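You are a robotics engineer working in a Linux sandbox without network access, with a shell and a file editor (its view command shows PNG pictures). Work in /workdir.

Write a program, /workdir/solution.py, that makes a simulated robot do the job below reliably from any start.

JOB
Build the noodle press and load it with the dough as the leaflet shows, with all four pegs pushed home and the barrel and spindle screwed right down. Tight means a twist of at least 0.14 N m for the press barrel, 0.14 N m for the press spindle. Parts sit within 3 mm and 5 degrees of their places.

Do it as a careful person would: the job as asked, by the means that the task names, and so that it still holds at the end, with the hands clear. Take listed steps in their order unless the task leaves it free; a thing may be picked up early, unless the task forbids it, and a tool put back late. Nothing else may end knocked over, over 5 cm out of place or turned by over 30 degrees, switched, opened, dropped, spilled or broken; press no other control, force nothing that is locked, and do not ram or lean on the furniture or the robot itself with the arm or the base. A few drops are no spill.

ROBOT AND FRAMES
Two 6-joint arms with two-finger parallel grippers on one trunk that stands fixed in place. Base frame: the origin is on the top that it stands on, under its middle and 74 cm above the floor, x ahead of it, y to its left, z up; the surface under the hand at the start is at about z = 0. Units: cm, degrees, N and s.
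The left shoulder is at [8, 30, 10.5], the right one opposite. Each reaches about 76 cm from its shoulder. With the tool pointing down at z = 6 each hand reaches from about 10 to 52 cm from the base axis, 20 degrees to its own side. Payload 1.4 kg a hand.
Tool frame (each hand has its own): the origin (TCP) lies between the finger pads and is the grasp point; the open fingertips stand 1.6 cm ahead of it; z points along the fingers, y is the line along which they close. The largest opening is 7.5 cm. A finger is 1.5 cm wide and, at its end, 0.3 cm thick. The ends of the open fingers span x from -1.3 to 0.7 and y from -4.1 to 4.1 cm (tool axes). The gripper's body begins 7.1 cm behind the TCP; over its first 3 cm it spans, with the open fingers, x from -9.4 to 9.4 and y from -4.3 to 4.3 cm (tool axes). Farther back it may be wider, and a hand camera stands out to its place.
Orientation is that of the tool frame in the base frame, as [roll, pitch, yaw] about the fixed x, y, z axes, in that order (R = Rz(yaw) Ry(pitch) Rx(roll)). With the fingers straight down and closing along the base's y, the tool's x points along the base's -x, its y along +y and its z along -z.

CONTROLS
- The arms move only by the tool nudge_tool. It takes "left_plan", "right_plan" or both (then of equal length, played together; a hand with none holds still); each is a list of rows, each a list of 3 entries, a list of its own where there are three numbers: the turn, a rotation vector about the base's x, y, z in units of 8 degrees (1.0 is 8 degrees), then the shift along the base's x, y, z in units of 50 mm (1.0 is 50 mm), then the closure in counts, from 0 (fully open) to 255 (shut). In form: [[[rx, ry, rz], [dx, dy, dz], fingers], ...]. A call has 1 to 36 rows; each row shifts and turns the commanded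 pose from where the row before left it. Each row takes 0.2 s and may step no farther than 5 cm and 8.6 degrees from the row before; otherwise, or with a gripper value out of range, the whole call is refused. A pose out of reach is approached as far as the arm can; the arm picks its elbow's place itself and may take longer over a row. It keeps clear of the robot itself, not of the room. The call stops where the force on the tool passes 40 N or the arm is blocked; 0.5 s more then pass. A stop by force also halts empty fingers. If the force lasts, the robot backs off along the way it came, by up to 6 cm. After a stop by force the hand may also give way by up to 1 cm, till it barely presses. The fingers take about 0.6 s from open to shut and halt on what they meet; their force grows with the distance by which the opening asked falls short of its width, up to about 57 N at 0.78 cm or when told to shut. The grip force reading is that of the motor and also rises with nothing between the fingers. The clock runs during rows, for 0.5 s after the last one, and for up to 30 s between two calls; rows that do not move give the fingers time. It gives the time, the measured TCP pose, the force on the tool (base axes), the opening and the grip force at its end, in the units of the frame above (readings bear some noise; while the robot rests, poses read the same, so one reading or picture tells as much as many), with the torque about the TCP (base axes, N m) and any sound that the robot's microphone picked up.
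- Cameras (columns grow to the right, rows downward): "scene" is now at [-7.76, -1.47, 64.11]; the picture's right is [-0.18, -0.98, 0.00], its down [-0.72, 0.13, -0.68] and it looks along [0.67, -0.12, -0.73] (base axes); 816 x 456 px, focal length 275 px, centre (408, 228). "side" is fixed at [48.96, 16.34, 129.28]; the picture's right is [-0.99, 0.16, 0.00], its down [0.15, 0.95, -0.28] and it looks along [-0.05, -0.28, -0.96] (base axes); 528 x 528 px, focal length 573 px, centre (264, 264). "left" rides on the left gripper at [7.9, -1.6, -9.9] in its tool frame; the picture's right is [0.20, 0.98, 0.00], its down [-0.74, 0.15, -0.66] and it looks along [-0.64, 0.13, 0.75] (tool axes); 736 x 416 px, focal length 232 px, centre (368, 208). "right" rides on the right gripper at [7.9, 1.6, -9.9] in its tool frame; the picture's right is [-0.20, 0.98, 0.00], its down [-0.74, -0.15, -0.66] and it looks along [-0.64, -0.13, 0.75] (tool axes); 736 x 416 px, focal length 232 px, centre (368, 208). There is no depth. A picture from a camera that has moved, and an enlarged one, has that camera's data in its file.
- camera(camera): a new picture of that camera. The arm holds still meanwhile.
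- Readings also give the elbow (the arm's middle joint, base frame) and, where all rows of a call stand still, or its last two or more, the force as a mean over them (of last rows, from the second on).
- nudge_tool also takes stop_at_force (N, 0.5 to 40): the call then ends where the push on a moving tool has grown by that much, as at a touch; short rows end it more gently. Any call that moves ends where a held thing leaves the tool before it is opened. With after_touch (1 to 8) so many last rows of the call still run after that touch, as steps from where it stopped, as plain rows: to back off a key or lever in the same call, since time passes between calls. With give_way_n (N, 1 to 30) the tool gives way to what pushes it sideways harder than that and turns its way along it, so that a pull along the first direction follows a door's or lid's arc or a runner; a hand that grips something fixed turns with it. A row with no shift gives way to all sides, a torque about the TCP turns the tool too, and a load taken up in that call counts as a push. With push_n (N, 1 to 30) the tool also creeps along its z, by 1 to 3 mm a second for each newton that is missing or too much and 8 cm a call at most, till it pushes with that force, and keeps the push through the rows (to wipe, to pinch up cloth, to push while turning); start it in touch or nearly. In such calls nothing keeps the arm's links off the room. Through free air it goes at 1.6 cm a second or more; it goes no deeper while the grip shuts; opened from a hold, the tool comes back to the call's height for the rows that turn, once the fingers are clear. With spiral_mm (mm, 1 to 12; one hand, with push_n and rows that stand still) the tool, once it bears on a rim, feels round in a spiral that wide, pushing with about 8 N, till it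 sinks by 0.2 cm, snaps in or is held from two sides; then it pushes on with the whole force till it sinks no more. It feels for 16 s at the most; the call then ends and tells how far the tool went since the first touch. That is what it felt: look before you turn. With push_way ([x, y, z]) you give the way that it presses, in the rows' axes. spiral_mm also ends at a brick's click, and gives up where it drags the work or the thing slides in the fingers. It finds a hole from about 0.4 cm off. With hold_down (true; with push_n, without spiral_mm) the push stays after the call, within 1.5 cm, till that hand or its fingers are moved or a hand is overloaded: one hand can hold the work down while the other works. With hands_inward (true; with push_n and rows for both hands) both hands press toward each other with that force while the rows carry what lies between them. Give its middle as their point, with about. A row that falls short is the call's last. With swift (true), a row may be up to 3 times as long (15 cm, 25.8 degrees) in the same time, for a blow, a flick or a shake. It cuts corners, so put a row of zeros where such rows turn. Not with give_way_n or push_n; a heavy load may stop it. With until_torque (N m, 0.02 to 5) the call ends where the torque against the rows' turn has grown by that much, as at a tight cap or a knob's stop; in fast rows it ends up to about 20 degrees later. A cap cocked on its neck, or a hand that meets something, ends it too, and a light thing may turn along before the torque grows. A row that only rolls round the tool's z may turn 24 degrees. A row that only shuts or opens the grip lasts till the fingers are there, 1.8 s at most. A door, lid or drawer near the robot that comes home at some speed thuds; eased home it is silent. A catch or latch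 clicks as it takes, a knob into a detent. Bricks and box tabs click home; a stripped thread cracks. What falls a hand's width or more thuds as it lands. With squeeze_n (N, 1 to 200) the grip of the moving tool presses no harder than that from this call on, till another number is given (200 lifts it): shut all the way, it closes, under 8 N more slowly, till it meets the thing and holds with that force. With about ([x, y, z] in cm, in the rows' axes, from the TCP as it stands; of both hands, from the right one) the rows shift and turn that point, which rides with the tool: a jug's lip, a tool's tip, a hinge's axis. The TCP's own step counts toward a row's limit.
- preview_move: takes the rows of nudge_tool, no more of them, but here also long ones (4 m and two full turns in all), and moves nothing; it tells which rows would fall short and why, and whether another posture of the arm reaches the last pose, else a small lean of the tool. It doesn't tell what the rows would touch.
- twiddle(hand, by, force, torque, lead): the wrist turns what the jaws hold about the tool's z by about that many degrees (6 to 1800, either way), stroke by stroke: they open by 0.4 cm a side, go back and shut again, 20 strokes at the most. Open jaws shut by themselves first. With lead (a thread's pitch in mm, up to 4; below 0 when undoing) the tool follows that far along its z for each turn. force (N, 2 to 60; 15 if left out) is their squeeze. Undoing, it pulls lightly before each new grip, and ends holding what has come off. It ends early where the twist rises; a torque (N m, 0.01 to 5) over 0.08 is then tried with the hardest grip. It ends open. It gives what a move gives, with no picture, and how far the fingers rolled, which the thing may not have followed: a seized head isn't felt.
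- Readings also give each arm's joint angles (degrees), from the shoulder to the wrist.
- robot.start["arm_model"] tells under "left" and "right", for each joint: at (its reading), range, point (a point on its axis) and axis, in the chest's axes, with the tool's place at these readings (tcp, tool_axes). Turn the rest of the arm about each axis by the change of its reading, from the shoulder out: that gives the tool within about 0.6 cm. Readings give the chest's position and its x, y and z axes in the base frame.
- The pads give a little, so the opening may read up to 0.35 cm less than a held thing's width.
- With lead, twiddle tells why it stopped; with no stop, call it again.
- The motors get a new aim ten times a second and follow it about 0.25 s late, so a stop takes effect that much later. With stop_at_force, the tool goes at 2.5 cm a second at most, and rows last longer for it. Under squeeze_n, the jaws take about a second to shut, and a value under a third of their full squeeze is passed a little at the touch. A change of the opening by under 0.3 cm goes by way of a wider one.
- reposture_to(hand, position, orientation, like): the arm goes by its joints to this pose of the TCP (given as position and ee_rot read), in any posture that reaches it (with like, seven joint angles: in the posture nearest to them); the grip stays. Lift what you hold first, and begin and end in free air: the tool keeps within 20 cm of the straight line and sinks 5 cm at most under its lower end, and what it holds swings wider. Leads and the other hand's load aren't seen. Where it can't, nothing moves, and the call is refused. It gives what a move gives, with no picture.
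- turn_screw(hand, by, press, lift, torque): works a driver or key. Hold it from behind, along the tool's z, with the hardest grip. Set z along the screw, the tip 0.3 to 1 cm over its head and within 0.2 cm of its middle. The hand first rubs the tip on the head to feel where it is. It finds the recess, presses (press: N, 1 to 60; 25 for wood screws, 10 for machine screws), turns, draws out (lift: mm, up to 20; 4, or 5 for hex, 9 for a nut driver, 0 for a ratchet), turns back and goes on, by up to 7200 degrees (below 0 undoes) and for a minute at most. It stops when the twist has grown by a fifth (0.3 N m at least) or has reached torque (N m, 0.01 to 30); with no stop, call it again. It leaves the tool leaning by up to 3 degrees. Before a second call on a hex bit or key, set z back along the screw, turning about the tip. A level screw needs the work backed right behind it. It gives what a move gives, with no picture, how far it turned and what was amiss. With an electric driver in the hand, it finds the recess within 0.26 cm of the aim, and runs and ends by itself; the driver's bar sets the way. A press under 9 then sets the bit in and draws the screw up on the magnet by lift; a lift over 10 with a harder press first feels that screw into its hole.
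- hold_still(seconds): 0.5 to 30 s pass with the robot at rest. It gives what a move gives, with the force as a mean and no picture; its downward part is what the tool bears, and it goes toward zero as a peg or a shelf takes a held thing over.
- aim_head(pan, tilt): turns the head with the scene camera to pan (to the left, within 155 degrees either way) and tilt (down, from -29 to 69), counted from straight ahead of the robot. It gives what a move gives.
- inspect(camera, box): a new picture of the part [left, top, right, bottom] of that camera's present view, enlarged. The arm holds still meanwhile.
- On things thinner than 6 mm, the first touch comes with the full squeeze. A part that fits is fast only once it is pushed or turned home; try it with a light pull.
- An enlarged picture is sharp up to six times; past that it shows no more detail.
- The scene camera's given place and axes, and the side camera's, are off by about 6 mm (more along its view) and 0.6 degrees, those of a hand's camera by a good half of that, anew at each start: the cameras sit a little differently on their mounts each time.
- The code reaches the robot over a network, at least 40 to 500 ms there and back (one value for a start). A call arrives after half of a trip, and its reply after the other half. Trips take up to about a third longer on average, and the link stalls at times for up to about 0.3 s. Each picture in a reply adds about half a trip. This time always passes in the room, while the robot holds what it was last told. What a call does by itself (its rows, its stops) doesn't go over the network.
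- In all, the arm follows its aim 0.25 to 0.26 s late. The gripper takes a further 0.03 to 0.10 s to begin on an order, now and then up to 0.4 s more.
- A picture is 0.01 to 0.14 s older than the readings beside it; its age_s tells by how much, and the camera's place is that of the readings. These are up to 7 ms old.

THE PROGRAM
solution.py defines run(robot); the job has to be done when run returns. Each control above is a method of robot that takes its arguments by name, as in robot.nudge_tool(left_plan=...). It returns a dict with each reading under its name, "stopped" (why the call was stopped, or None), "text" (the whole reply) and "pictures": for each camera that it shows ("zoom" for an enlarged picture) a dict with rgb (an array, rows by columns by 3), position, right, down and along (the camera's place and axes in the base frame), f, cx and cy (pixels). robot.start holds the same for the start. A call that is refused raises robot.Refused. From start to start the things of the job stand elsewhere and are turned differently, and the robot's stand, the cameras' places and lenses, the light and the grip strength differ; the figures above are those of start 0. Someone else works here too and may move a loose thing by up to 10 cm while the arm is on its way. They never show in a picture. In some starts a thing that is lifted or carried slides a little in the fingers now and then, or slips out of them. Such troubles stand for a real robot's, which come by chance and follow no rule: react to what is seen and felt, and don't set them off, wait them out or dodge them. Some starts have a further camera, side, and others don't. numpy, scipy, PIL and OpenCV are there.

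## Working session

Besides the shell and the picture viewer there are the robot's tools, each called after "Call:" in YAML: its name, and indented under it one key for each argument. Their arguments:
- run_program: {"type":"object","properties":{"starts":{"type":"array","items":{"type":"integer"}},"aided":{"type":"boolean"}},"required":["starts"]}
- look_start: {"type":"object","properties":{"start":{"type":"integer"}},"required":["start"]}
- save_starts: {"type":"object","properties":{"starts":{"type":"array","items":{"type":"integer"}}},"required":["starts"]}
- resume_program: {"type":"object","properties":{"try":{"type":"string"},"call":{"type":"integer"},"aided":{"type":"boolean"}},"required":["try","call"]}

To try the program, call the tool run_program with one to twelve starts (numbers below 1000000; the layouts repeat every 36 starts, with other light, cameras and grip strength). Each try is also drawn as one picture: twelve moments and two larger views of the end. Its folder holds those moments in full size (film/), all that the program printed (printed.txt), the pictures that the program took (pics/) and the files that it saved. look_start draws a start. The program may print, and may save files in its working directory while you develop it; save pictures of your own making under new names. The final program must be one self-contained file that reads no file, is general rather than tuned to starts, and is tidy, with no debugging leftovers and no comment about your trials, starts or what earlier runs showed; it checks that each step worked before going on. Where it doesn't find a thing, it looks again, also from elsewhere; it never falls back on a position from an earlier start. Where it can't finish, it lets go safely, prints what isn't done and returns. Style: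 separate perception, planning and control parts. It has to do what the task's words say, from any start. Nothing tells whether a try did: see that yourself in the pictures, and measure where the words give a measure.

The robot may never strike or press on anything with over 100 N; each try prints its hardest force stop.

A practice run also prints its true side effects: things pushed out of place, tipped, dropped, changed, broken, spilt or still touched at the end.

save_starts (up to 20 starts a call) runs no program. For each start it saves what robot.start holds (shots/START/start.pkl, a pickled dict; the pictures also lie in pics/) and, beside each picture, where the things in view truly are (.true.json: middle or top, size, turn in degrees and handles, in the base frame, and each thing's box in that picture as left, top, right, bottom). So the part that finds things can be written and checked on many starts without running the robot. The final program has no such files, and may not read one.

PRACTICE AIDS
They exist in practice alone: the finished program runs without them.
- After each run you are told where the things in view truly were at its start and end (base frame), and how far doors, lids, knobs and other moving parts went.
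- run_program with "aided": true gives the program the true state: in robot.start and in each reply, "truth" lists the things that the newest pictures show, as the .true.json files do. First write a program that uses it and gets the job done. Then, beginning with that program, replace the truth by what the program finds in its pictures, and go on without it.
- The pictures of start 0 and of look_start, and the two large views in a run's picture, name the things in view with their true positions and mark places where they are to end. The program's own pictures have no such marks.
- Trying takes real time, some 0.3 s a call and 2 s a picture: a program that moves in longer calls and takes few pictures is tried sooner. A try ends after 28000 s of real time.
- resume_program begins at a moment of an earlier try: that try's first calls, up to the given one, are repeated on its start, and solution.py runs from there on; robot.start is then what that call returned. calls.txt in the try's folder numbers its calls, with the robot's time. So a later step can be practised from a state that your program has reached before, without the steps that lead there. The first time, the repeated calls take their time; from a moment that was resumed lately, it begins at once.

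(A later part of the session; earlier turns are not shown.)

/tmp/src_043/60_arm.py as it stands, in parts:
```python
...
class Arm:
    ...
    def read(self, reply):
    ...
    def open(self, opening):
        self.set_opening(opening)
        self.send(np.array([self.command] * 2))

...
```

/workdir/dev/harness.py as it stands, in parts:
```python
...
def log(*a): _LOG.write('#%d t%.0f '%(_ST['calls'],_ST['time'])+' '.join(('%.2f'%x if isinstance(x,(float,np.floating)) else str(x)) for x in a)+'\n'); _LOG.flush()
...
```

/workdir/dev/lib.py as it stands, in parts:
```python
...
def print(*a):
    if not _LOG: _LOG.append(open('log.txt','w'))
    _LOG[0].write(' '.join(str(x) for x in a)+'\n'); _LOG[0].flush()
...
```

View /workdir/pics/b.jpg

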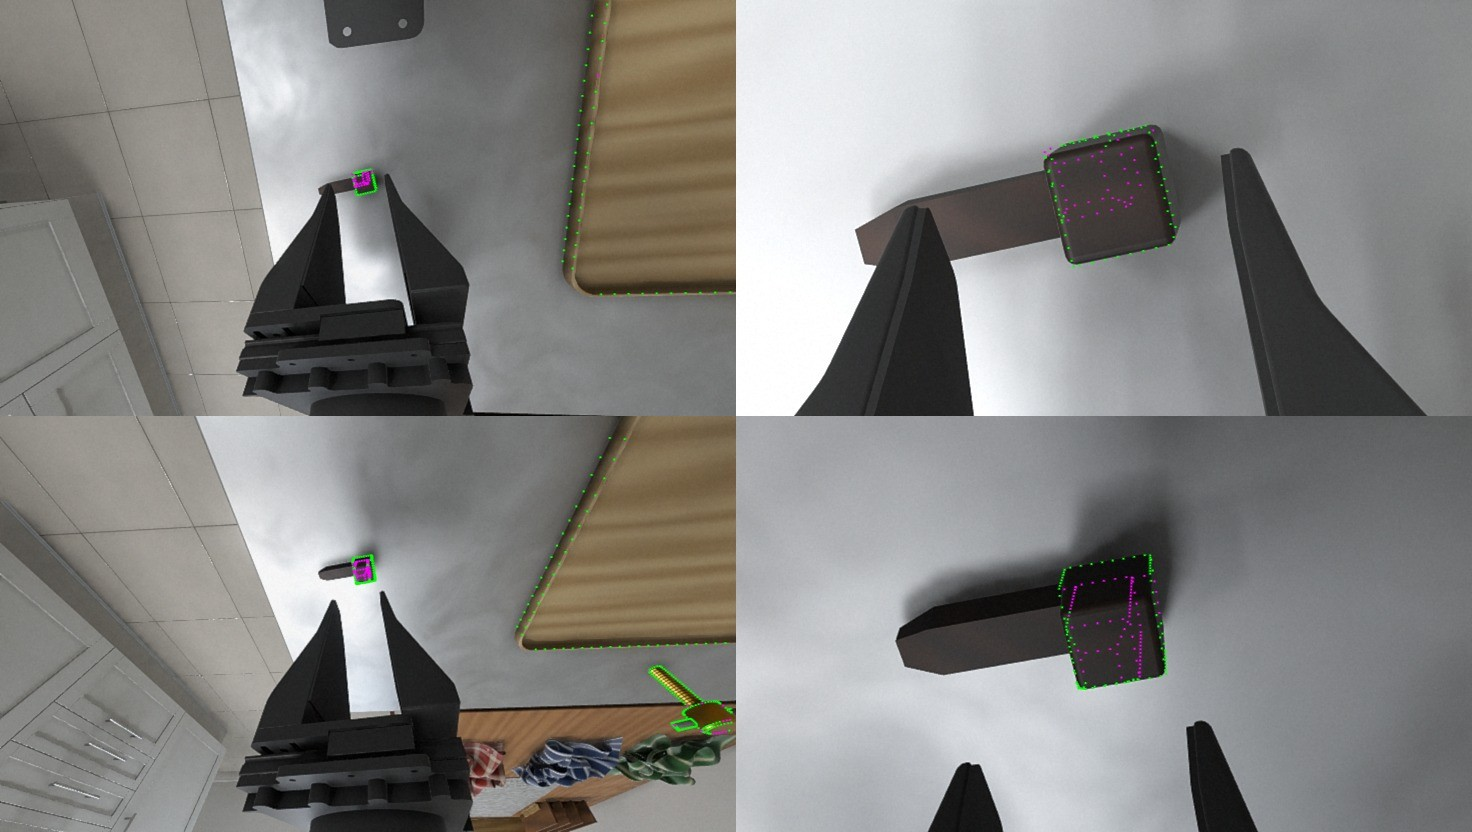

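View /workdir/pics/a.jpg

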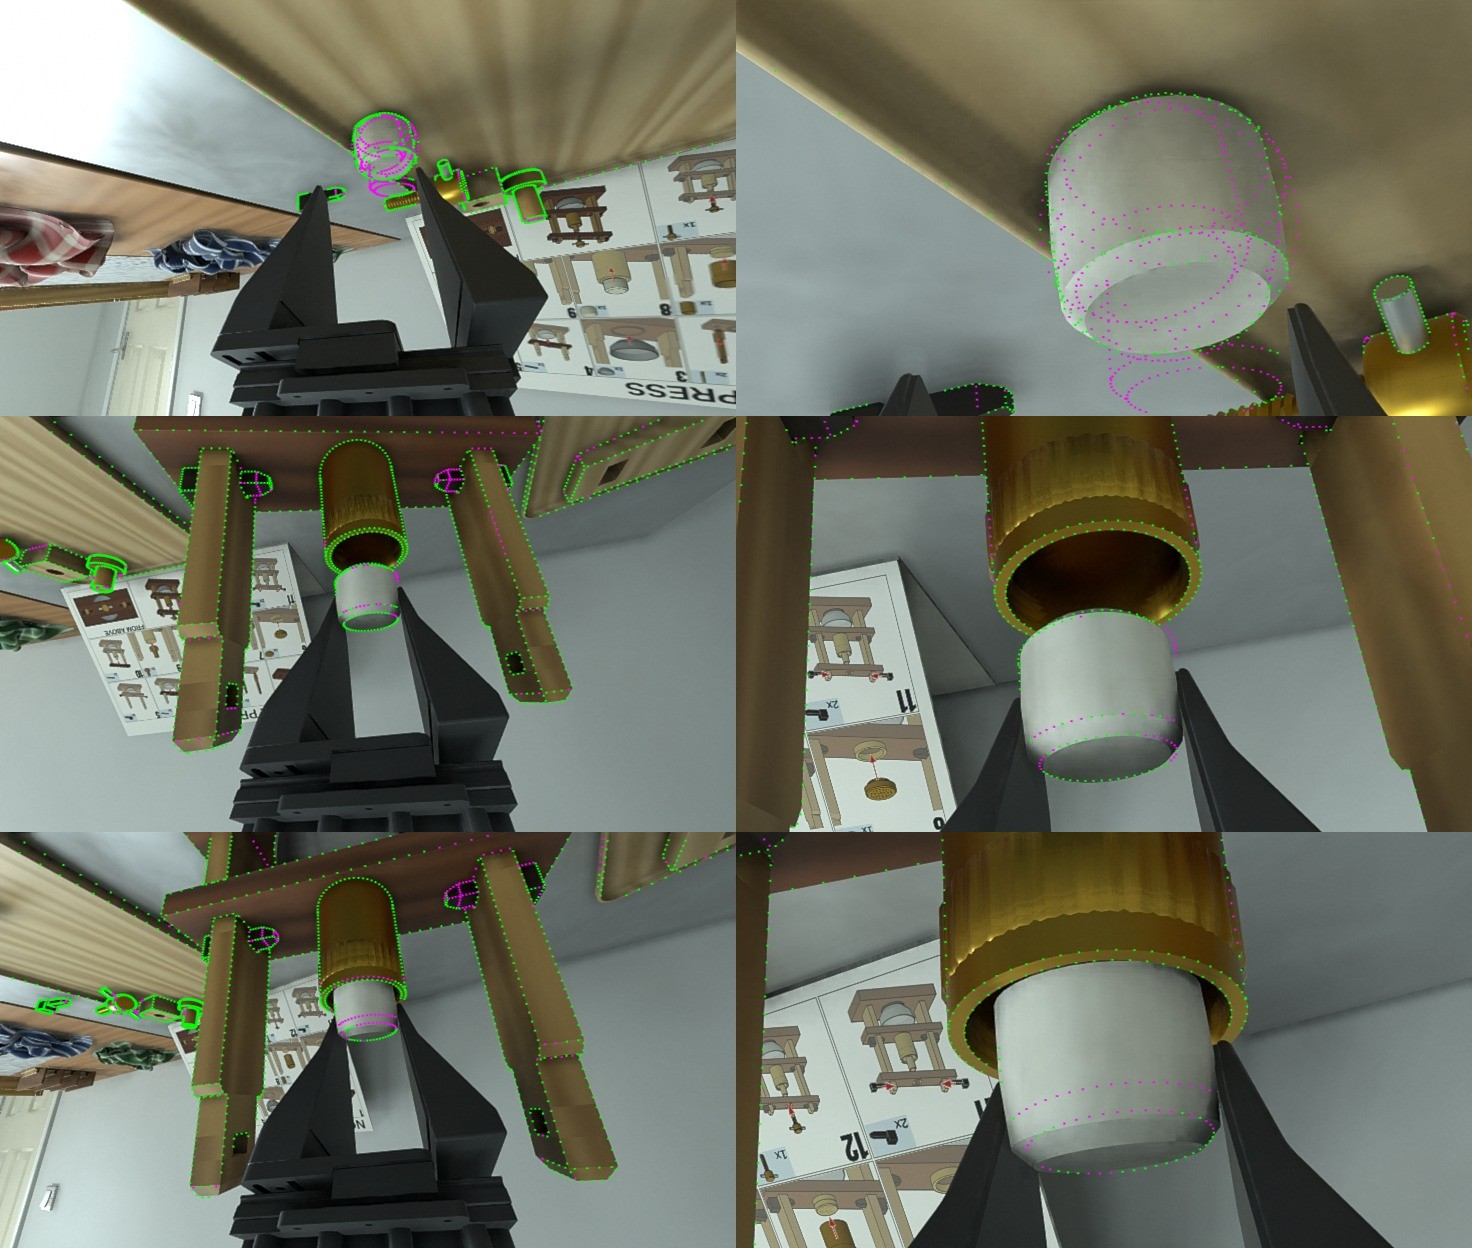

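```bash
cd /workdir; cat src/25_parts.py
```

```text
# ======================================================================
# Models: the parts of the press, where they go, and what else is on the table
# ======================================================================

# With a blind grip the hand camera can't see the part go into its seat.
Grip = namedtuple('Grip', 'pose width cost blind', defaults=[False])


def hand_at(point, heading, tilt, pad=(0.1, 0.9)):
    """The tool, leaning toward heading by tilt and closing level, with this spot (x, z) of its pads at point."""
    return shift(point) @ rot_z(heading) @ rot_y(180 - tilt) @ shift(-pad[0], 0, -pad[1])


def lowest_tip(T):
    return apply(T, [(x, 0, z) for x, z, _ in (FINGER_FRONT[0], FINGER_BACK[0])])[:, 2].min()


def tips_at(x, floor, heading, tilt):
    """Like hand_at, above the point (x, 0), with the fingertips reaching down to floor."""
    T = hand_at((x, 0, 0), heading, tilt)
    return shift(0, 0, floor - lowest_tip(T)) @ T


def hand_over(point, floor, heading, tilt, pad):
    """Like hand_at, but no deeper than a floor lets the fingertips come."""
    T = hand_at(point, heading, tilt, pad)
    return shift(0, 0, max(floor + 0.22 - lowest_tip(T), 0)) @ T


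LEANS = (-28, -18, 0, 20, 36, 46)      # how far the tool can lean when its fingertips are at the table

# A spot at which a part that has fallen over can be taken, and the axis along which the fingers shut there;
# a round spot has none.
Handle = namedtuple('Handle', 'point axis width')


class Kind:
    """A sort of thing. period is its symmetry about z in degrees, 0 if it is round.

    It is gripped with the force squeeze, under which a soft thing gets narrower by up to give.
    The spare grips only serve to move it from an awkward place; falls are the turns in which it may come to lie."""

    def __init__(self, name, shape, colour, period, grips=(), spare=(), falls=(), handles=(),
                 weight=0.0, squeeze=200.0, give=0.0):
        self.name, self.shape, self.colour, self.period = name, shape, colour, period
        self.weight, self.squeeze, self.give = weight, squeeze, give
        self.grips, self.spare, self.handles = list(grips), list(spare), handles
        self.turns = rot_z(np.arange(0, 360, period or 15))
        self.rests = [ORIGIN] + [self.laid(turn) for turn in falls]
        corners = shape.vertices()
        self.skin = shape.skin(max(0.9, np.ptp(corners, axis=0).max() / 14))
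        self.core = shape.core(30)
        self.bulk = length(np.ptp(corners, axis=0))
        foot = np.ptp(corners[corners[:, 2] < 0.1, :2], axis=0).min() / 2
        self.steady = 0.85 * np.arctan2(foot, self.core[:, 2].mean()) / RAD      # from this tilt it rights itself

    def laid(self, turn):
        """The thing turned so, with its lowest point on a surface and its middle over the origin."""
        middle = apply(turn, self.shape.middle())
        return shift(-middle[0], -middle[1], -apply(turn, self.shape.vertices())[:, 2].min()) @ turn

    def rescue_grips(self, T):
        """Grips from above on the thing as it lies at T."""
        corners, skin, grips = apply(T, self.shape.vertices()), apply(T, self.skin)[None], []
        floor = corners[:, 2].min()
        for handle in self.handles:
            across = unit(np.cross(T[:3, 2], UP) + 1e-6 * T[:3, 1]) if handle.axis is None else T[:3, :3] @ handle.axis
            point, slope = apply(T, handle.point), abs(across[2])
            deep, shallow = [(0.5, (-0.2, 0.2))], [(0.9, (0.1, 0.9))]
            pads = deep * int(point[2] - floor > 1.3 and slope < 0.55) + shallow * int(slope * handle.width < 0.7)
            width = min(handle.width, np.ptp(corners[:, :2] @ unit(across[:2])))
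            hand = pads and hand_shape(width + 0.5)
            for (cost, pad), side, lean in itertools.product(pads, (-90, 90), LEANS):
                tool = hand_over(point, floor, azimuth(across) + side, lean, pad)
                if Obstacles([(hand, tool)]).gap(skin)[0] > 0:
                    grips.append(Grip(inverse(T) @ tool, width, cost))
        return grips

    def falls_to(self, T):
        """The tilt at which the thing comes to rest when it is let go at T, and how far it tips on the way."""
        rests = self.rests[:1] if tilt_of(T) < self.steady else self.rests[1:] or [rot_y(180)]
        cosine, tilt = max((np.max((rest @ self.turns)[:, 2, :3] @ T[2, :3]), tilt_of(rest)) for rest in rests)
        return tilt, np.arccos(min(cosine, 1)) / RAD

    def hanging(self, grip):
        """Cost and pose of the ways to let the thing go from a grip just over a surface, the best first."""
        poses = [(0.0, ORIGIN)] + [(abs(swing) / 40, self.laid(rot_y(180 - lean) @ rot_x(swing) @ inverse(grip.pose)))
                                   for lean in LEANS + (-58, -48, -38, 10, 54, 62) for swing in (0, -38, 38)]
        options = []
        for cost, T in poses:
            spare = spare_height(T @ grip.pose, grip.width + 1.8)
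            drop = 0.2 - spare if spare < 0 else 0
            if drop < 1.4:
                cost += np.dot(self.falls_to(T), (1 / 8, 1 / 15)) + 2 * drop
                options.append((cost, shift(drop * UP) @ T if drop else T))
        return sorted(options, key=lambda option: option[0])

    def righting_grips(self, T):
        """The rescue grips in which the thing can be laid down more nearly upright than it is at T."""
        return [grip for grip in self.rescue_grips(T)
                if any(self.falls_to(rest)[0] < self.falls_to(T)[0] - 30 for _, rest in self.hanging(grip)[:1])]


X, Y, Z = np.eye(3)
POST_X = 8.0
BASE_TOP, TENON = 2.7, 2.0
BED_Z, BEAM_Z, POST_TOP = 8.8, 21.4, 26.0
BED_TOP, BEAM_TOP = BED_Z + 1.7, BEAM_Z + 2.0
COLLAR_TOP = BED_Z + 2.57
DIE_Z = COLLAR_TOP - 0.54
DOUGH_Z = DIE_Z + 1.5
PLUNGER_Z = DOUGH_Z + 2.8
BARREL_TOP = BED_TOP + 6.2


def board(half_width, height, slot):
    shape = Shape(0.5).loft([(0, 11.5, half_width), (height, 11.5, half_width)])
    for side in (-1, 1):
        shape.loop(rectangle(0.86, slot, height, side * POST_X), 1.6)
    shape.spacing = 0.3
    return shape


def make_base():
    shape = board(5.5, BASE_TOP, 1.56).lathe([(3.5, BASE_TOP, 0.2), (3.5, 3.2, 0.25)])
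    grips = [Grip(tips_at(0, BASE_TOP + 0.05, heading, tilt), 7.0, (tilt / 25) ** 2)
             for heading in range(0, 360, 15) for tilt in (0, 10, 20, 30, 40)]
    return Kind('base', shape, 'red wood', 180, grips, weight=6.7)


def make_post():
    shape = Shape(0.4).loft([(0, 0.5, 1.2), (0.4, 0.8, 1.5), (TENON, 0.8, 1.5), (TENON, 0.8, 2.79), (8.1, 0.8, 2.79),
                             (8.1, 0.8, 1.8), (20.2, 0.8, 1.8), (20.7, 0.8, 1.5), (20.7, 0.8, 1.2), (24.8, 0.8, 1.2),
                             (25.3, 0.5, 0.9)])
    for x, z in itertools.product((-0.8, 0.8), (9.86, 22.68)):
        shape.loop([(x, -0.54, z), (x, 0.54, z), (x, 0.54, z + 1.1), (x, -0.54, z + 1.1)], 1.6)
    grips = [Grip(hand_at((0, y, z), 90, tilt, (0, 0.2)), 1.6, abs(tilt - 62) / 30)
             for y, z, tilt in ((-1.8, 7.0, 60), (-1.8, 6.3, 60), (-1.7, 6.8, 65), (-1.5, 6.6, 70))]
    spare = [Grip(hand_at((0, 0, z), 90, tilt, (0, -0.3)), 1.6, 1.0)
             for z, tilt in ((16, 50), (12.5, 62), (12.5, 75), (12.5, 90), (16, 90))]
    spare += [Grip(hand_at((0, 0, 12.5), 0, tilt, (0.2, 1.1)), 3.6, 1.5 + abs(tilt - 75) / 60)
              for tilt in (55, 70, 90, 110)]
    return Kind('post', shape, 'pale wood', 180, grips, spare, [rot_y(90)], [Handle((0, 0, z), Y, 3.6) for z in (11, 16)],
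                weight=1.0)


def make_bowl():
    shape = Shape(0.35).lathe([(2.95, 0, 1), (4.73, 2.24, 0.15), (5.0, 4.4, 1.6)])
    wall = shift(4.8, 0, 3.6) @ rot_y(7) @ shift(0, 0, -3.6)
    grips = [Grip(wall @ tips_at(0, 2.8, heading, tilt), 0.45, abs(tilt) / 40)
             for heading in (-90, 90) for tilt in (0, 15, 30, 42)]
    return Kind('bowl', shape, 'steel', 0, grips, weight=0.8, squeeze=30)


def make_bed():
    shape = board(2.8, 1.7, 1.88).lathe([(1.95, 1.7, 0.8), (1.95, 2.57, 1.5)])
    shape.ring(1.6, 2.57, 1.5)
    grips = [Grip(tips_at(0, 1.78, heading, tilt), 3.9, abs(heading - 90) / 90)
             for heading in range(0, 180, 15) for tilt in (0, 20, 35, 41, 47)]
    return Kind('bed', shape, 'red wood', 180, grips, weight=2.2)


def make_beam():
    shape = board(2.1, 2.0, 1.27)
    shape.ring(1.4, 2.0, 1.5)
    shape.ring(0.75, 2.0, 1.5)
    grips = [Grip(tips_at(x, 0.35, 0, tilt), 4.2, abs(x) / 3, True)
             for x in (0, -2.5) for tilt in (-15, 0, 20, 35, 41, 46)]
    grips += [Grip(tips_at(0, 0.7, 0, 50), 4.2, 0.5, True)]
    return Kind('beam', shape, 'red wood', 180, grips, [], [rot_x(90)], [Handle((0, 0, 1), Z, 2.0)], weight=1.9)


def make_peg():
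    shape = Shape(0.2).loft([(0.03, 0.77, 0.77), (1.77, 0.77, 0.77)], shift(-1.6, 0, 0), 0.25)
    shape.loft([(-0.83, 0.46, 0.47), (1.7, 0.46, 0.47), (2.4, 0.26, 0.26)], shift(0, 0, 0.46) @ rot_y(90), 0.25)
    grips = [Grip(tips_at(-1.7, 0.3, 0, tilt), 1.55, 0) for tilt in (-15, 0, 20, 35, 43, 47)]
    grips += [Grip(tips_at(-1.6, 0.3, 180, tilt), 1.55, 0.3) for tilt in (-15, 0, 20, 35)]
    grips += [Grip(tips_at(-1.6, 1.02, heading, tilt), 1.55, 0.6) for heading in (-90, 90) for tilt in (32, 40, 47)]
    spare = [Grip(tips_at(-1.6, 0.3, heading, -28), 1.55, 0.2) for heading in (0, 180)]
    spare += [Grip(tips_at(-1.6, 1.02, heading, tilt), 1.55, 0.6) for heading in (-90, 90) for tilt in (-20, 0, 16)]
    spare += [Grip(tips_at(x, 0.2, heading, tilt), 0.93, 0.7)
              for x in (0.4, 1.3) for heading in (0, 180) for tilt in (-20, 0, 20)]
    falls = [rot_y(nose) @ rot_x(roll) for roll, nose in ((90, 4), (-90, 4), (180, 0), (180, 18), (0, -90))]
    handles = [Handle((0, 0, 0.55), X, 4.77), Handle((0.6, 0, 0.46), Y, 0.93), Handle((-1.6, 0, 0.9), Y, 1.55),
               Handle((-1.6, 0, 0.9), Z, 1.75)]
    return Kind('peg', shape, 'dark wood', 360, grips, spare, falls, handles, weight=0.1)


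# The open hand round a peg's head and its post, above the shaft; the hand shuts to push the peg home.
PINCHES = [Grip(tips_at(-1.4, 1.25, heading, tilt), 5.7, abs(tilt - 75) / 40)
           for heading in (-90, 90) for tilt in (45, 55, 65, 75, 86)]


def make_die():
    shape = Shape(0.2).lathe([(1.38, 0, 0.4), (1.57, 0.2, 0.4), (1.57, 0.54, 0), (1.95, 0.54, 1), (1.95, 1.35, 0.4),
                              (1.8, 1.5, 0.6)])
    grips = [Grip(tips_at(0, 0.75, 0, tilt), 3.9, abs(tilt - 15) / 40) for tilt in (0, 15, 30, 42)]
    return Kind('die', shape, 'brass', 0, grips, [], [rot_y(180)], [Handle((0, 0, 0.9), None, 3.9)], weight=1.0, squeeze=30)


def make_barrel():
    shape = Shape(0.25).lathe([(2.4, 0, 1), (2.4, 6.2, 1)])
    shape.ring(2.15, 6.2, 1.5)
    grips = [Grip(tips_at(0, 3.4, 0, tilt), 4.8, abs(tilt - 35) / 40) for tilt in (0, 20, 35, 45, 55)]
    return Kind('barrel', shape, 'brass', 0, grips, [], [rot_y(90)],
                [Handle((0, 0, 3.6), None, 4.8), Handle((0, 0, 3.1), Z, 6.2)], weight=2.4, squeeze=30)


def make_dough():
    shape = Shape(0.2).lathe([(1.49, 0, 0.3), (1.8, 0.3, 0.6), (1.8, 2.5, 0.6), (1.49, 2.8, 0.6)])
    grips = [Grip(tips_at(0, 1.3, 0, tilt), 3.6, abs(tilt - 25) / 40) for tilt in (0, 20, 32, 45)]
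    return Kind('dough', shape, 'white', 0, grips, [], [rot_y(90)],
                [Handle((0, 0, 1.6), None, 3.6), Handle((0, 0, 1.4), Z, 2.8)], weight=0.3, squeeze=1, give=0.5)


def make_plunger():
    shape = Shape(0.2).lathe([(1.72, 0, 0.3), (1.9, 0.18, 0.6), (1.9, 1.4, 1), (1.0, 1.4, 0.4), (1.0, 4.6, 0.4),
                              (0.8, 4.8, 0.4)])
    grips = [Grip(tips_at(0, 2.6, 0, tilt), 2.0, abs(tilt - 25) / 40) for tilt in (0, 20, 32, 45, 55)]
    return Kind('plunger', shape, 'pale wood', 0, grips, [], [rot_y(105)],
                [Handle((0, 0, 3.3), None, 2.0), Handle((0, 0, 0.9), None, 3.8)], weight=0.2, squeeze=25)


SPINDLE_BAR = Shape(0.12).lathe([(0.4, 1.45, 0.4), (0.4, 3.0, 1)], shift(0, 0, 6.6) @ rot_y(90))
SPINDLE_BAR = SPINDLE_BAR.joined(SPINDLE_BAR, rot_z(180))


def make_spindle():
    shape = Shape(0.25).lathe([(0.65, 0, 1), (0.65, 5.5, 0), (1.5, 5.5, 1), (1.5, 7.5, 0.5), (1.3, 7.7, 0.6)])
    shape = shape.joined(SPINDLE_BAR, ORIGIN)
    grips = [Grip(tips_at(0, 5.6, heading, tilt), 3.0, abs(heading) / 40)
             for heading in (-20, 0, 20) for tilt in (0, 20, 38, 46, 54)]
    grips += [Grip(hand_at((0, 0, 6.6), 90, tilt, (-0.1, 0.6)), 6.0, 2) for tilt in (40, 48, 56, 64, 72)]
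    handles = [Handle((0, 0, 6.6), X, 6.0)] + [Handle((0, 0, z), None, 1.3) for z in (2.5, 4.0)]
    falls = [rot_x(tilt) @ rot_z(roll) for tilt, roll in ((81, -25), (81, 0), (81, 25), (90, -22), (90, 22))]
    return Kind('spindle', shape, 'brass', 180, grips, [], falls, handles, weight=2.0)


TRAY_FLOOR, TRAY_RIM = 0.5, 1.3
RACK = shift([(-4.5, 11, 0.6), (4.5, 11, 0.6)])      # where the posts stand in the frame tray's block
SOCKET = np.array([7.5, 11, TRAY_FLOOR])             # where the spindle may stand in the other tray's block


def make_tray(name):
    """A tray with its block; the leaflet stands behind the one for the fittings."""
    shape = Shape(1.0)
    for side in (-1, 1):
        shape.block((12.3 * side, -16.7, 0), (12.72 * side, 16.7, TRAY_RIM - 0.1))
        shape.block((-12.7, 16.3 * side, 0), (12.7, 16.72 * side, TRAY_RIM - 0.1))
        for x, y, z in ((12.88, 16.87, TRAY_RIM), (12.75, 16.78, 0.05)):
            shape.line((x * side, -15, z), (x * side, 15, z), 1.5)
            shape.line((-11, y * side, z), (11, y * side, z), 1.5)
    shape.spacing = 0.6
    if name == 'frame tray':
        shape.loft([(TRAY_FLOOR, 8, 3), (2.6, 8, 3)], shift(0, 11, 0), 0.5)
    else:
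        shape.loft([(TRAY_FLOOR, 2.2, 2.2), (3.1, 2.2, 2.2)], shift(*SOCKET[:2], 0), 0.5)
    kind = Kind(name, shape, 'tray wood', 360)
    kind.core = np.array([(x, y, TRAY_FLOOR) for x in np.linspace(-11, 11, 6) for y in np.linspace(-15, 15, 7)])
    return kind


BASE, POST, BOWL, BED, BEAM, PEG = make_base(), make_post(), make_bowl(), make_bed(), make_beam(), make_peg()
DIE, BARREL, DOUGH, PLUNGER, SPINDLE = make_die(), make_barrel(), make_dough(), make_plunger(), make_spindle()
FRAME_TRAY, FITTINGS_TRAY = make_tray('frame tray'), make_tray('fittings tray')
KIT = {BASE: 1, BED: 1, BEAM: 1, POST: 2, BOWL: 1, BARREL: 1, DIE: 1, SPINDLE: 1, DOUGH: 1, PLUNGER: 1, PEG: 4}


TURNING_GRIPS = {BARREL: [Grip(tips_at(0, 3.6, 0, tilt), 4.8, tilt / 100) for tilt in (10, 20, 30, 40, 50)],
                 SPINDLE: [Grip(hand_at((0, 0, 6.6), 0, tilt, (-0.35, 0.25)), 6.0, tilt / 100)
                           for tilt in (42, 48, 55, 62)]}
PITCH = 0.25


class Seat:
    """A part's place in the base's frame.

    The part comes from the direction entry, meets the press when it is travel cm away,
    and stays in the hand till it is drop cm away; it may stop short of that by slack."""

    def __init__(self, name, kind, pose, entry, travel, drop, slack):
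        self.name, self.kind, self.pose = name, kind, pose
        self.entry, self.travel, self.drop, self.slack = entry, travel, drop, slack

    def offset(self, distance):
        """The shift from the seat of a part that is so far away; a peg comes down onto the board that it slides on."""
        rise = 0.05 + 0.55 * max(distance - self.travel - 0.3, 0) if self.kind is PEG else 0
        return distance * self.entry + rise * UP

    def distance(self, T):
        return (T[:3, 3] - self.pose[:3, 3]) @ self.entry

    def holds(self, T):
        """Whether a part at T sits as it should when it is let go."""
        aside = length(T[:3, 3] - self.pose[:3, 3] - self.distance(T) * self.entry)
        if self.kind is PEG:
            return self.distance(T) < 2.6 and aside < 0.55 and distance_between(T, self.pose)[1] < 14
        if self.kind in TURNING_GRIPS:
            return self.distance(T) < self.drop + 0.4 and aside < 0.6 and tilt_of(T) < 6
        return self.distance(T) < 0.25 and aside < 0.45 and tilt_of(T) < 4.5


def seat_from_above(name, kind, x, z, meets, drop=0.0, slack=0.35):
    return Seat(name, kind, shift(x, 0, z), UP, meets - z, drop, slack)


def peg_seat(name, side, z, drop):
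    pose = shift(side * POST_X, 0, z) @ rot_z(90 + 90 * side)
    return Seat(name, PEG, pose, np.array([side, 0.0, 0.0]), 3.2, drop, 2.45 - drop)


LEAFLET_ORDER = [
    seat_from_above('first post', POST, -POST_X, BASE_TOP - TENON, BASE_TOP),
    seat_from_above('second post', POST, POST_X, BASE_TOP - TENON, BASE_TOP),
    seat_from_above('bowl', BOWL, 0, BASE_TOP, BASE_TOP + 0.5),
    seat_from_above('bed', BED, 0, BED_Z, POST_TOP),
    peg_seat('first lower peg', -1, BED_TOP, 1.8),
    peg_seat('second lower peg', 1, BED_TOP, 1.8),
    seat_from_above('die', DIE, 0, DIE_Z, COLLAR_TOP, slack=0.46),
    seat_from_above('barrel', BARREL, 0, BED_TOP, DOUGH_Z, 0.55),
    seat_from_above('dough', DOUGH, 0, DOUGH_Z, BARREL_TOP, BARREL_TOP - DOUGH_Z - 0.95),
    seat_from_above('plunger', PLUNGER, 0, PLUNGER_Z, BARREL_TOP),
    seat_from_above('beam', BEAM, 0, BEAM_Z, POST_TOP),
    peg_seat('first upper peg', -1, BEAM_TOP, 1.6),
    peg_seat('second upper peg', 1, BEAM_TOP, 1.6),
    seat_from_above('spindle', SPINDLE, 0, PLUNGER_Z + 5.2, BEAM_TOP, 0.9)]
```

```bash
cd /workdir; for r in runs/043_start*; do echo == $r; python - $r <<'EOF'
import sys,re
L=open(sys.argv[1]+'/log.txt').read().split('\n')
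a=[i for i,l in enumerate(L) if 'STATE t07' in l][0]; b=[i for i,l in enumerate(L) if 'STATE s08' in l][0]
for l in L[a:b]:
    if 'CONT' in l or 'PUSHED' in l or 'STOPPED' in l or 'shut' in l or ('LOOK' in l and 'held' in l) or 'PLAN' in l: print(l[:200])
EOF
done
```

```text
== runs/043_start0
#421 t838  PLAN right dough (33.79 -54.24 0.41 y-52.1 t0.2) cost 1.6 grip 2 w3.6 tool tilt 32 head 8 put None cpu 0.0
#428 t852    shut right (1,) 3.35 1.10
#432 t861   LOOK k0432 right True q held=0.68 mera=0.77 sure=0.81 tool [0.06 -0.02 -0.06 | 0.0 0.1 -0.1] base[-0.01 -0.02 0.02 | -0.2 -0.1 0.1] held [-0.09 0.03 -0.10 | -0.1 0.4 0.1] cpu 0.2
#434 t865    mv r CONT (36.12 -7.68 18.58 y-175.7 t147.5) miss [-0.00 0.06 0.12 | 0.1 -0.2 0.1] F [0.8, 0.4, 0.1] M [0.0, 0.02, 0.01] op 3.35 
#436 t865   LOOK k0436 right True q held=0.70 mera=0.75 tool [0.03 0.00 0.01 | -0.0 -0.0 -0.0]  held [0.01 -0.03 -0.01 | 0.2 0.2 -0.1] cpu 0.1
#436 t865  PUSHED dough True dist 3.58
#437 t867    mv r CONT (36.24 -7.80 18.51 y-175.9 t147.3) miss [0.07 -0.03 -0.08 | -0.2 -0.4 -0.0] F [0.5, 0.4, 0.0] M [0.02, 0.03, -0.01] op 3.35 
#438 t868    mv r CONT (36.26 -7.84 18.51 y-175.8 t147.4) miss [0.09 -0.08 -0.08 | -0.0 -0.2 0.2] F [0.1, 0.6, -0.2] M [-0.02, 0.02, -0.03] op 3.35 
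== runs/043_start1
#377 t870  PLAN right dough (32.35 -24.72 0.39 y-31.0 t0.2) cost 1.8 grip 3 w3.6 tool tilt 45 head 74 put None cpu 0.0
#387 t897    shut right (1,) 3.31 0.70
#391 t906   LOOK k0391 right True q held=0.57 mera=0.76 sure=0.80 tool [0.03 0.07 0.02 | -0.0 0.0 0.2] base[0.03 0.03 -0.00 | -0.1 0.1 -0.0] held [-0.08 0.00 -0.09 | 0.3 0.2 -0.3] cpu 0.2
#396 t920    mv r CONT (33.35 9.80 18.71 y-168.0 t134.4) miss [0.11 0.15 0.31 | 0.8 -0.5 -0.2] F [1.1, 1.0, 0.0] M [-0.05, 0.03, 0.03] op 3.31 
#399 t922   LOOK k0399 right True q held=0.56 mera=0.76 tool [0.08 0.00 -0.01 | -0.0 -0.0 -0.1]  held [-0.01 -0.01 -0.01 | 0.0 0.1 -0.0] cpu 0.1
#399 t922  PUSHED dough True dist 3.41
#400 t926    mv r CONT (33.31 9.70 18.52 y-167.6 t134.6) miss [0.09 0.07 0.14 | 0.3 -0.3 -0.2] F [-0.5, 0.7, -0.7] M [0.04, -0.04, 0.0] op 3.31 
#401 t927    mv r CONT (33.30 9.70 18.50 y-167.6 t134.6) miss [0.09 0.07 0.11 | 0.2 -0.3 -0.2] F [0.9, 0.2, 0.0] M [0.0, 0.0, -0.01] op 3.31 
== runs/043_start10
#398 t801  PLAN right dough (38.30 -24.31 0.42 y-27.7 t0.2) cost 1.9 grip 3 w3.6 tool tilt 45 head -43 put None cpu 0.0
#406 t818    shut right (1,) 3.12 2.30
#410 t825   LOOK k0410 right True q held=0.60 mera=0.80 sure=0.83 tool [0.00 0.14 -0.14 | 0.2 -0.1 0.3] base[-0.03 -0.06 0.02 | -0.0 -0.0 0.0] held [-0.02 0.06 -0.02 | 0.3 -0.1 -0.3] cpu 0.2
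#414 t834    mv r CONT (33.46 9.56 18.52 y-152.4 t135.3) miss [0.09 0.03 -0.02 | 0.0 -0.0 -0.1] F [0.8, 0.3, -0.4] M [-0.05, 0.07, 0.03] op 3.12 
#416 t834   LOOK k0416 right True q held=0.76 mera=0.79 tool [0.01 0.01 0.07 | -0.0 0.0 0.1]  held [-0.00 -0.06 -0.01 | -0.2 0.2 0.2] cpu 0.1
#416 t834  PUSHED dough True dist 3.50
#417 t836    mv r CONT (33.39 9.60 18.50 y-152.1 t135.1) miss [0.05 0.01 -0.09 | 0.1 0.0 -0.0] F [0.8, 1.3, 0.1] M [-0.02, -0.02, -0.03] op 3.12 
#418 t837    mv r CONT (33.38 9.60 18.49 y-152.0 t135.0) miss [0.04 0.01 -0.11 | 0.0 -0.1 -0.0] F [1.5, 0.6, -1.6] M [-0.01, -0.01, -0.01] op 3.12 
== runs/043_start13
#395 t752  PLAN right dough (34.26 -65.24 -0.08 y-57.1 t0.2) cost 1.6 grip 2 w3.6 tool tilt 32 head -72 put None cpu 0.0
#402 t766    shut right (1,) 3.28 0.60
#406 t776   LOOK k0406 right True q held=0.64 mera=0.73 sure=0.69 tool [0.05 -0.06 -0.04 | 0.0 -0.0 -0.1] base[-0.01 -0.05 0.04 | -0.2 -0.1 0.1] held [-0.04 0.00 -0.08 | -0.3 -0.3 0.2] cpu 0.2
#408 t779    mv r CONT (36.37 -5.70 19.09 y-173.2 t147.2) miss [0.17 0.19 0.21 | 0.4 -0.7 0.0] F [1.2, -0.1, -0.1] M [-0.02, 0.04, 0.02] op 3.28 
#411 t781   LOOK k0411 right True q held=0.70 mera=0.74 tool [-0.01 0.02 0.00 | 0.0 0.0 0.0]  held [-0.01 -0.01 -0.01 | 0.3 -0.2 -0.2] cpu 0.1
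#411 t781  PUSHED dough True dist 3.46
#412 t783    mv r CONT (36.40 -5.91 18.84 y-173.2 t147.8) miss [0.15 0.05 -0.02 | -0.1 -0.4 0.1] F [1.2, 0.3, -0.3] M [0.01, -0.01, -0.01] op 3.28 
#413 t784    mv r CONT (36.36 -5.88 18.78 y-173.2 t147.9) miss [0.11 0.08 -0.09 | -0.0 -0.3 0.1] F [0.5, 1.2, 0.2] M [-0.05, 0.02, 0.01] op 3.28 
== runs/043_start17
#406 t798  PLAN right dough (36.53 -59.35 -1.33 y-53.0 t1.5) cost 1.7 grip 2 w3.6 tool tilt 31 head -23 put None cpu 0.0
#418 t811  PLAN right dough (35.32 -57.66 0.38 y-24.2 t0.2) cost 1.7 grip 2 w3.6 tool tilt 32 head -84 put None cpu 0.0
#427 t828    shut right (1,) 3.31 0.60
#431 t837   LOOK k0431 right True q held=0.67 mera=0.76 sure=0.78 tool [0.06 -0.03 -0.04 | -0.0 0.1 -0.1] base[0.00 0.00 0.01 | -0.2 -0.1 0.1] held [-0.04 -0.01 -0.09 | -0.3 -0.6 0.2] cpu 0.2
#435 t846    mv r CONT (38.07 -9.64 18.84 y-177.9 t148.2) miss [0.03 0.09 0.36 | 0.5 -0.6 0.0] F [2.7, 1.3, 1.6] M [0.05, 0.01, 0.03] op 2.77 
#457 t874  PLAN right dough (27.92 -40.61 0.39 y14.4 t0.1) cost 2.0 grip 2 w3.6 tool tilt 32 head -106 put None cpu 0.0
#470 t895    shut right (1,) 3.24 1.10
#475 t906   LOOK k0475 right True q held=0.65 mera=0.79 sure=0.80 tool [0.01 -0.08 -0.00 | 0.1 -0.1 -0.1] base[-0.02 0.01 0.01 | -0.1 -0.1 -0.0] held [0.02 -0.08 -0.02 | -1.3 -0.6 0.8] cpu 0.2
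#478 t908   LOOK k0478 right True q held=0.64 mera=0.78 sure=0.78 tool [0.00 -0.01 -0.00 | 0.0 0.0 0.0] base[0.00 -0.01 -0.00 | 0.0 -0.0 -0.0] held [0.00 -0.00 0.00 | -0.0 -0.0 0.0] cpu 0.2
#481 t915    mv r CONT (38.28 -9.57 19.05 y167.7 t147.5) miss [0.12 -0.06 0.33 | -0.0 -0.8 -0.2] F [1.4, 0.6, 1.5] M [0.03, 0.02, -0.01] op 3.24 
#484 t917   LOOK k0484 right True q held=0.52 mera=0.78 tool [-0.01 -0.00 0.01 | -0.1 -0.0 0.0]  held [0.03 0.05 0.10 | 1.0 1.3 -0.6] cpu 0.1
#484 t917  PUSHED dough True dist 3.57
#485 t919    mv r CONT (38.21 -9.63 19.00 y167.0 t146.6) miss [0.13 0.00 0.03 | 0.0 -0.6 -0.1] F [1.4, 1.8, 0.5] M [-0.02, 0.01, 0.0] op 3.24 
#486 t920    mv r CONT (38.28 -9.71 18.98 y167.1 t146.7) miss [0.19 -0.08 0.02 | -0.0 -0.4 -0.1] F [1.0, -0.7, -0.4] M [0.0, 0.02, 0.0] op 3.24 
== runs/043_start2
#403 t808  PLAN right dough (35.72 -56.07 0.42 y-51.7 t0.2) cost 1.8 grip 2 w3.6 tool tilt 32 head -82 put None cpu 0.0
#411 t824    shut right (1,) 3.24 1.20
#415 t832   LOOK k0415 right True q held=0.64 mera=0.78 sure=0.79 tool [0.05 -0.06 -0.07 | 0.0 -0.0 -0.1] base[-0.01 -0.05 0.02 | -0.2 -0.1 -0.0] held [-0.04 -0.01 -0.07 | -0.8 0.1 0.5] cpu 0.2
#417 t836    mv r CONT (37.65 -7.87 18.77 y-175.5 t147.1) miss [0.19 0.13 0.23 | 0.4 -0.9 -0.0] F [1.6, 1.3, 0.8] M [0.02, 0.03, 0.0] op 3.24 
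#420 t838   LOOK k0420 right True q held=0.61 mera=0.75 tool [0.01 -0.01 0.05 | -0.1 -0.0 -0.0]  held [0.02 0.01 0.04 | 1.1 1.2 -0.7] cpu 0.1
#420 t838  PUSHED dough True dist 3.62
#421 t841    mv r CONT (37.67 -8.10 18.80 y-176.2 t146.5) miss [0.24 0.03 0.05 | 0.2 -0.5 -0.0] F [1.4, 0.7, -0.3] M [0.0, 0.0, -0.02] op 3.24 
#422 t842    mv r CONT (37.63 -8.05 18.78 y-176.3 t146.3) miss [0.19 0.07 0.03 | 0.2 -0.6 -0.0] F [0.1, 0.2, -0.7] M [0.0, -0.02, 0.05] op 3.24 
== runs/043_start24
#400 t775  PLAN right dough (43.24 -49.66 -1.12 y-43.9 t1.9) cost 1.6 grip 2 w3.6 tool tilt 30 head 16 put None cpu 0.0
#415 t787  PLAN right dough (42.55 -49.00 -0.32 y16.3 t2.5) cost 1.6 grip 2 w3.6 tool tilt 30 head 1 put None cpu 0.0
#425 t802    shut right (1,) 3.31 0.90
#429 t811   LOOK k0429 right True q held=0.66 mera=0.77 sure=0.78 tool [0.00 -0.09 0.02 | 0.2 -0.0 -0.0] base[-0.01 -0.06 0.05 | 0.1 -0.2 0.1] held [-0.02 0.01 -0.03 | -0.2 -0.2 0.2] cpu 0.2
#431 t815    mv r CONT (33.32 0.02 18.79 y-156.0 t147.8) miss [0.08 0.05 0.11 | -0.1 -0.3 -0.1] F [1.3, 0.3, 0.1] M [-0.01, -0.02, 0.0] op 3.31 
#433 t815   LOOK k0433 right True q held=0.76 mera=0.77 tool [0.01 0.01 -0.00 | 0.0 0.0 -0.1]  held [-0.00 -0.01 -0.01 | 0.3 0.2 -0.2] cpu 0.1
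#433 t815  PUSHED dough True dist 3.58
#434 t816    mv r CONT (33.41 -0.08 18.80 y-156.1 t148.1) miss [0.10 -0.06 0.01 | -0.3 -0.2 -0.1] F [0.0, -1.5, -1.7] M [-0.01, -0.03, 0.01] op 3.31 
#435 t817    mv r CONT (33.40 -0.06 18.80 y-156.1 t148.1) miss [0.09 -0.05 0.01 | -0.3 -0.2 -0.1] F [-0.8, 0.2, -0.5] M [0.01, -0.01, -0.03] op 3.31 
== runs/043_start4
== runs/043_start7
#421 t813  PLAN left dough (31.55 -21.53 0.40 y-28.1 t0.1) cost 1.8 grip 2 w3.6 tool tilt 32 head -73 put None cpu 0.1
#431 t833    shut left (1,) 3.03 2.90
#435 t841   LOOK k0435 left True q held=0.52 mera=0.79 sure=0.80 tool [0.02 -0.11 -0.02 | 0.0 0.1 -0.1] base[0.08 0.07 0.01 | -0.0 -0.1 0.0] held [-0.05 0.01 -0.07 | 0.1 0.1 -0.0] cpu 0.2
#438 t843   LOOK k0438 left True q held=0.53 mera=0.80 sure=0.80 tool [0.03 -0.01 0.01 | -0.0 0.0 -0.0] base[-0.02 -0.00 -0.01 | 0.0 0.0 0.1] held [0.00 0.00 0.00 | 0.0 0.0 -0.0] cpu 0.2
#440 t847    mv l CONT (36.60 13.76 18.86 y-178.5 t146.7) miss [0.13 -0.04 0.18 | -0.2 -0.7 0.2] F [0.7, -0.8, 0.6] M [0.02, -0.02, 0.01] op 3.03 
#442 t847   LOOK k0442 left True q held=0.65 mera=0.79 tool [0.02 0.00 0.00 | 0.0 -0.0 0.0]  held [-0.01 -0.05 0.01 | -0.5 0.4 0.3] cpu 0.1
#442 t847  PUSHED dough True dist 3.61
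#443 t849    mv l CONT (36.65 13.87 18.86 y-178.5 t146.7) miss [0.20 -0.00 0.00 | -0.1 -0.4 -0.2] F [0.7, -0.5, 0.8] M [0.03, -0.03, -0.01] op 3.03 
#444 t850    mv l CONT (36.64 13.94 18.84 y-178.3 t146.4) miss [0.19 0.06 -0.03 | -0.4 -0.7 -0.1] F [1.2, -0.7, 0.7] M [0.0, 0.05, 0.03] op 3.03 
== runs/043_start8
#408 t768  PLAN left dough (31.35 -21.89 0.40 y-28.6 t0.1) cost 1.7 grip 2 w3.6 tool tilt 32 head -74 put None cpu 0.1
#415 t782    shut left (1,) 3.34 1.00
#419 t790   LOOK k0419 left True q held=0.63 mera=0.78 sure=0.79 tool [0.00 -0.09 -0.04 | 0.0 0.0 -0.1] base[0.12 0.09 0.00 | -0.1 0.0 -0.0] held [-0.04 0.02 -0.08 | 0.4 0.1 -0.2] cpu 0.2
#422 t792   LOOK k0422 left True q held=0.62 mera=0.79 sure=0.79 tool [0.01 -0.02 -0.00 | -0.0 0.0 -0.0] base[0.02 0.00 -0.00 | 0.0 -0.0 0.0] held [-0.00 0.01 -0.00 | 0.1 0.0 -0.0] cpu 0.2
#425 t798    mv l CONT (37.84 14.90 18.57 y-178.6 t147.7) miss [-0.00 -0.04 0.19 | -0.3 -0.3 0.1] F [0.6, 0.0, 0.0] M [-0.03, 0.04, -0.02] op 3.34 
#427 t798   LOOK k0427 left True q held=0.69 mera=0.76 tool [0.03 -0.03 0.02 | -0.0 0.0 0.0]  held [-0.01 -0.03 0.00 | -0.4 0.6 0.2] cpu 0.1
#427 t798  PUSHED dough True dist 3.64
#428 t800    mv l CONT (37.87 14.95 18.58 y-178.4 t147.1) miss [0.07 -0.02 -0.00 | -0.1 -0.2 0.1] F [-0.5, 0.0, -2.1] M [0.0, -0.02, -0.03] op 3.34 
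#429 t801    mv l CONT (37.83 14.96 18.62 y-178.3 t146.9) miss [0.03 -0.01 0.02 | -0.3 -0.4 0.0] F [-0.9, -0.9, -0.8] M [0.0, 0.0, -0.02] op 3.34 Traceback (most recent call last):
  File "<stdin>", line 3, in <module>
IndexError: list index out of range
```

```bash
cd /workdir; awk -F'[# ]' '$2>=452 && $2<=500' runs/043_start4/log.txt | cut -c1-220; ls runs/043_start17/pics | sed -n '1,400p' | grep -v json | awk -F_ '$1>=428 && $1<=457' | tr '\n' ' '; sed -n '433,440p' runs/043_start17/calls.txt | cut -c1-300
```

```text
#452 t986    mv r free (28.27 -45.67 6.52 y-138.9 t148.0) miss [-0.08 -0.09 -0.12 | 0.1 -0.2 -0.1] F [0.8, -0.2, 0.3] M [-0.01, -0.01, -0.01] op 5.40 
#454 t986   LOOK k0454 right True q mera=0.79 sure=0.76 tool [0.01 -0.06 -0.03 | 0.0 -0.0 -0.1] dough[0.04 0.01 -0.03 | -0.2 0.1 0.0]  cpu 0.2
#455 t990    mv r free (29.54 -44.59 4.40 y-139.0 t148.2) miss [0.09 0.01 0.07 | 0.2 -0.2 -0.2] F [1.1, -1.3, 0.5] M [-0.01, 0.0, 0.03] op 5.40 
#456 t992    mv r free (30.06 -43.99 2.91 y-138.9 t148.5) miss [-0.06 0.04 0.02 | -0.2 -0.1 -0.2] F [0.3, -0.4, 0.2] M [0.0, 0.04, 0.0] op 5.40 
#458 t996    shut right (1,) 3.31 0.40
#459 t998    mv r free (30.16 -44.03 5.19 y-138.9 t148.5) miss [-0.00 -0.04 -0.09 | -0.0 0.1 -0.1] F [0.4, -0.6, -0.4] M [0.03, 0.03, 0.05] op 3.31 
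#459 t998    route 3 cpu 0.8
#460 t1006    mv r free (32.84 4.64 21.24 y-159.0 t148.2) miss [-0.12 -0.17 0.32 | 0.1 0.0 0.0] F [-0.4, -0.3, -0.2] M [-0.03, -0.01, -0.02] op 3.31 
#462 t1006   LOOK k0462 right True q held=0.69 mera=0.77 sure=0.77 tool [0.07 -0.02 0.01 | 0.0 -0.0 0.3] base[0.05 -0.07 0.03 | -0.1 -0.1 0.0] held [-0.04 -0.01 -0.08 | -0.4 -0.3 0.2] cpu 0.2
#463 t1008    mv r free (33.06 4.71 19.86 y-158.5 t148.6) miss [0.05 0.03 -0.20 | -0.1 0.2 0.1] F [0.7, 1.3, -0.1] M [-0.01, -0.02, -0.01] op 3.31 
#464 t1011    mv shake [0.03 0.02 -0.13 | -0.1 -0.1 -0.1] off 0.14
#465 t1013    mv shake [0.03 -0.05 -0.04 | 0.2 -0.1 -0.0] off 0.08
#466 t1017 STOPPED stopped in row 8 (right hand): the held thing left the tool; the commanded pose is now the measured one
#467 t1020 MISHAP Mishap stopped in row 8 (right hand): the held thing left the tool; the commanded pose is now the measured one send < follow < trace < slide < lower_dough < insert < fit_part < do_step < insist
#468 t1022    mv r free (33.16 4.74 22.63 y-159.0 t147.7) miss [0.02 -0.03 0.04 | 0.3 -0.2 -0.1] F [-0.4, -1.5, -1.6] M [0.03, -0.03, 0.02] op 0.00 
#468 t1022    route 3 cpu 0.1
#469 t1027    mv r free (28.84 -43.54 34.51 y150.1 t130.1) miss [-0.09 0.11 0.01 | -0.0 -0.3 0.1] F [0.9, -1.0, 0.6] M [0.03, 0.02, 0.01] op 0.00 
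#476 t1027   REVIEW missing ['dough'] cpu 0.4
#476 t1027   FOUND [('dough', '(51.84 -2.56 1.71 y108.5 t79.3)')] cpu 2.4
#477 t1038    mv r free (43.63 -16.23 17.08 y-160.1 t169.8) miss [0.10 0.11 0.17 | 0.1 -0.1 -0.0] F [-0.7, -0.7, -0.9] M [0.0, -0.02, -0.04] op 7.49 
#479 t1038   IDENTIFY dough 0.45 -> 0.45 (52.52 -2.05 0.70 y141.8 t83.2) cpu 0.3
#479 t1038   LOOK k0479 right False q mera=0.68 sure=0.45 sure=0.39 tool [0.10 -0.12 0.05 | 0.0 -0.1 0.0] dough[0.00 0.00 0.00 | 0.0 0.0 0.0]  cpu 0.5
#479 t1038 MISHAP Mishap the dough is not where it seemed to be examine < take_for < fit_part < do_step < insist
#480 t1040    mv r free (43.70 -16.30 17.11 y-159.9 t169.8) miss [-0.03 0.05 -0.02 | -0.0 0.0 0.1] F [0.7, 0.2, 0.7] M [-0.01, 0.02, 0.01] op 7.49 
#481 t1044    mv r free (29.08 -43.61 34.39 y150.6 t130.6) miss [0.13 0.07 -0.12 | -0.1 0.4 -0.0] F [0.2, -0.8, 0.3] M [0.01, 0.03, 0.0] op 7.49 
#488 t1044   REVIEW missing ['dough'] cpu 0.4
#488 t1044   FOUND [('dough', '(51.83 -2.53 1.74 y102.9 t81.7)')] cpu 2.5
#489 t1044   CHECK k0489 dough True
#489 t1044  PLAN right plunger (42.32 -41.28 -0.00 y-39.0 t0.0) cost 0.6 grip 3 w2.0 tool tilt 45 head 36 put None cpu 0.0
#490 t1055    mv r free (39.25 -43.47 7.45 y-144.3 t135.2) miss [-0.02 0.00 0.13 | -0.1 0.2 -0.3] F [-0.6, -0.3, 0.0] M [-0.03, 0.03, -0.03] op 3.78 
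#492 t1055   LOOK k0492 right True q mera=0.78 sure=0.84 tool [0.04 -0.03 -0.10 | 0.1 -0.1 0.0] plunger[-0.16 0.08 0.02 | 0.0 -0.1 0.0]  cpu 0.1
#493 t1058    mv r free (40.69 -42.38 5.49 y-144.0 t134.7) miss [0.04 -0.11 0.04 | 0.1 -0.3 -0.1] F [-0.2, -0.3, -0.6] M [0.03, -0.02, 0.04] op 3.78 
#494 t1060    mv r free (41.57 -41.48 4.26 y-143.9 t134.8) miss [-0.04 0.10 -0.01 | 0.0 -0.1 -0.0] F [0.6, -0.4, 0.0] M [0.02, 0.03, -0.01] op 3.78 
#495 t1062    shut right (25,) 1.87 23.40
#496 t1064    mv r free (41.65 -41.56 6.60 y-143.8 t135.0) miss [-0.04 -0.04 -0.08 | -0.0 0.1 0.1] F [-0.6, -0.2, -1.3] M [-0.02, 0.0, -0.04] op 1.87 
#496 t1064    route 4 cpu 0.5
#497 t1071    mv r free (32.86 4.52 22.01 y-158.5 t135.3) miss [0.01 -0.06 -0.12 | -0.3 0.1 0.1] F [-0.2, 0.3, 1.2] M [-0.01, -0.01, 0.01] op 1.87 
#499 t1071   LOOK k0499 right True q held=0.84 mera=0.71 sure=0.80 tool [0.16 -0.03 -0.04 | 0.0 -0.0 0.1] base[-0.00 0.05 0.00 | 0.0 -0.1 0.1] held [-0.11 -0.01 0.06 | 0.1 0.3 -0.1] cpu 0.2
#500 t1074    mv r free (32.69 4.60 21.18 y-158.7 t135.1) miss [-0.02 0.03 -0.11 | -0.2 0.3 0.1] F [0.4, 0.7, 1.3] M [-0.02, 0.04, 0.02] op 1.87 
430_right.png 431_zoom.png 443_right.png 444_zoom.png 452_right.png 453_zoom.png 455_right.png 456_zoom.png 433 840.9 s nudge_tool
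434 843.2 s nudge_tool
435 845.7 s nudge_tool
436 848.0 s nudge_tool
437 850.0 s nudge_tool
438 854.2 s nudge_tool
439 854.4 s camera
440 854.6 s inspect
```

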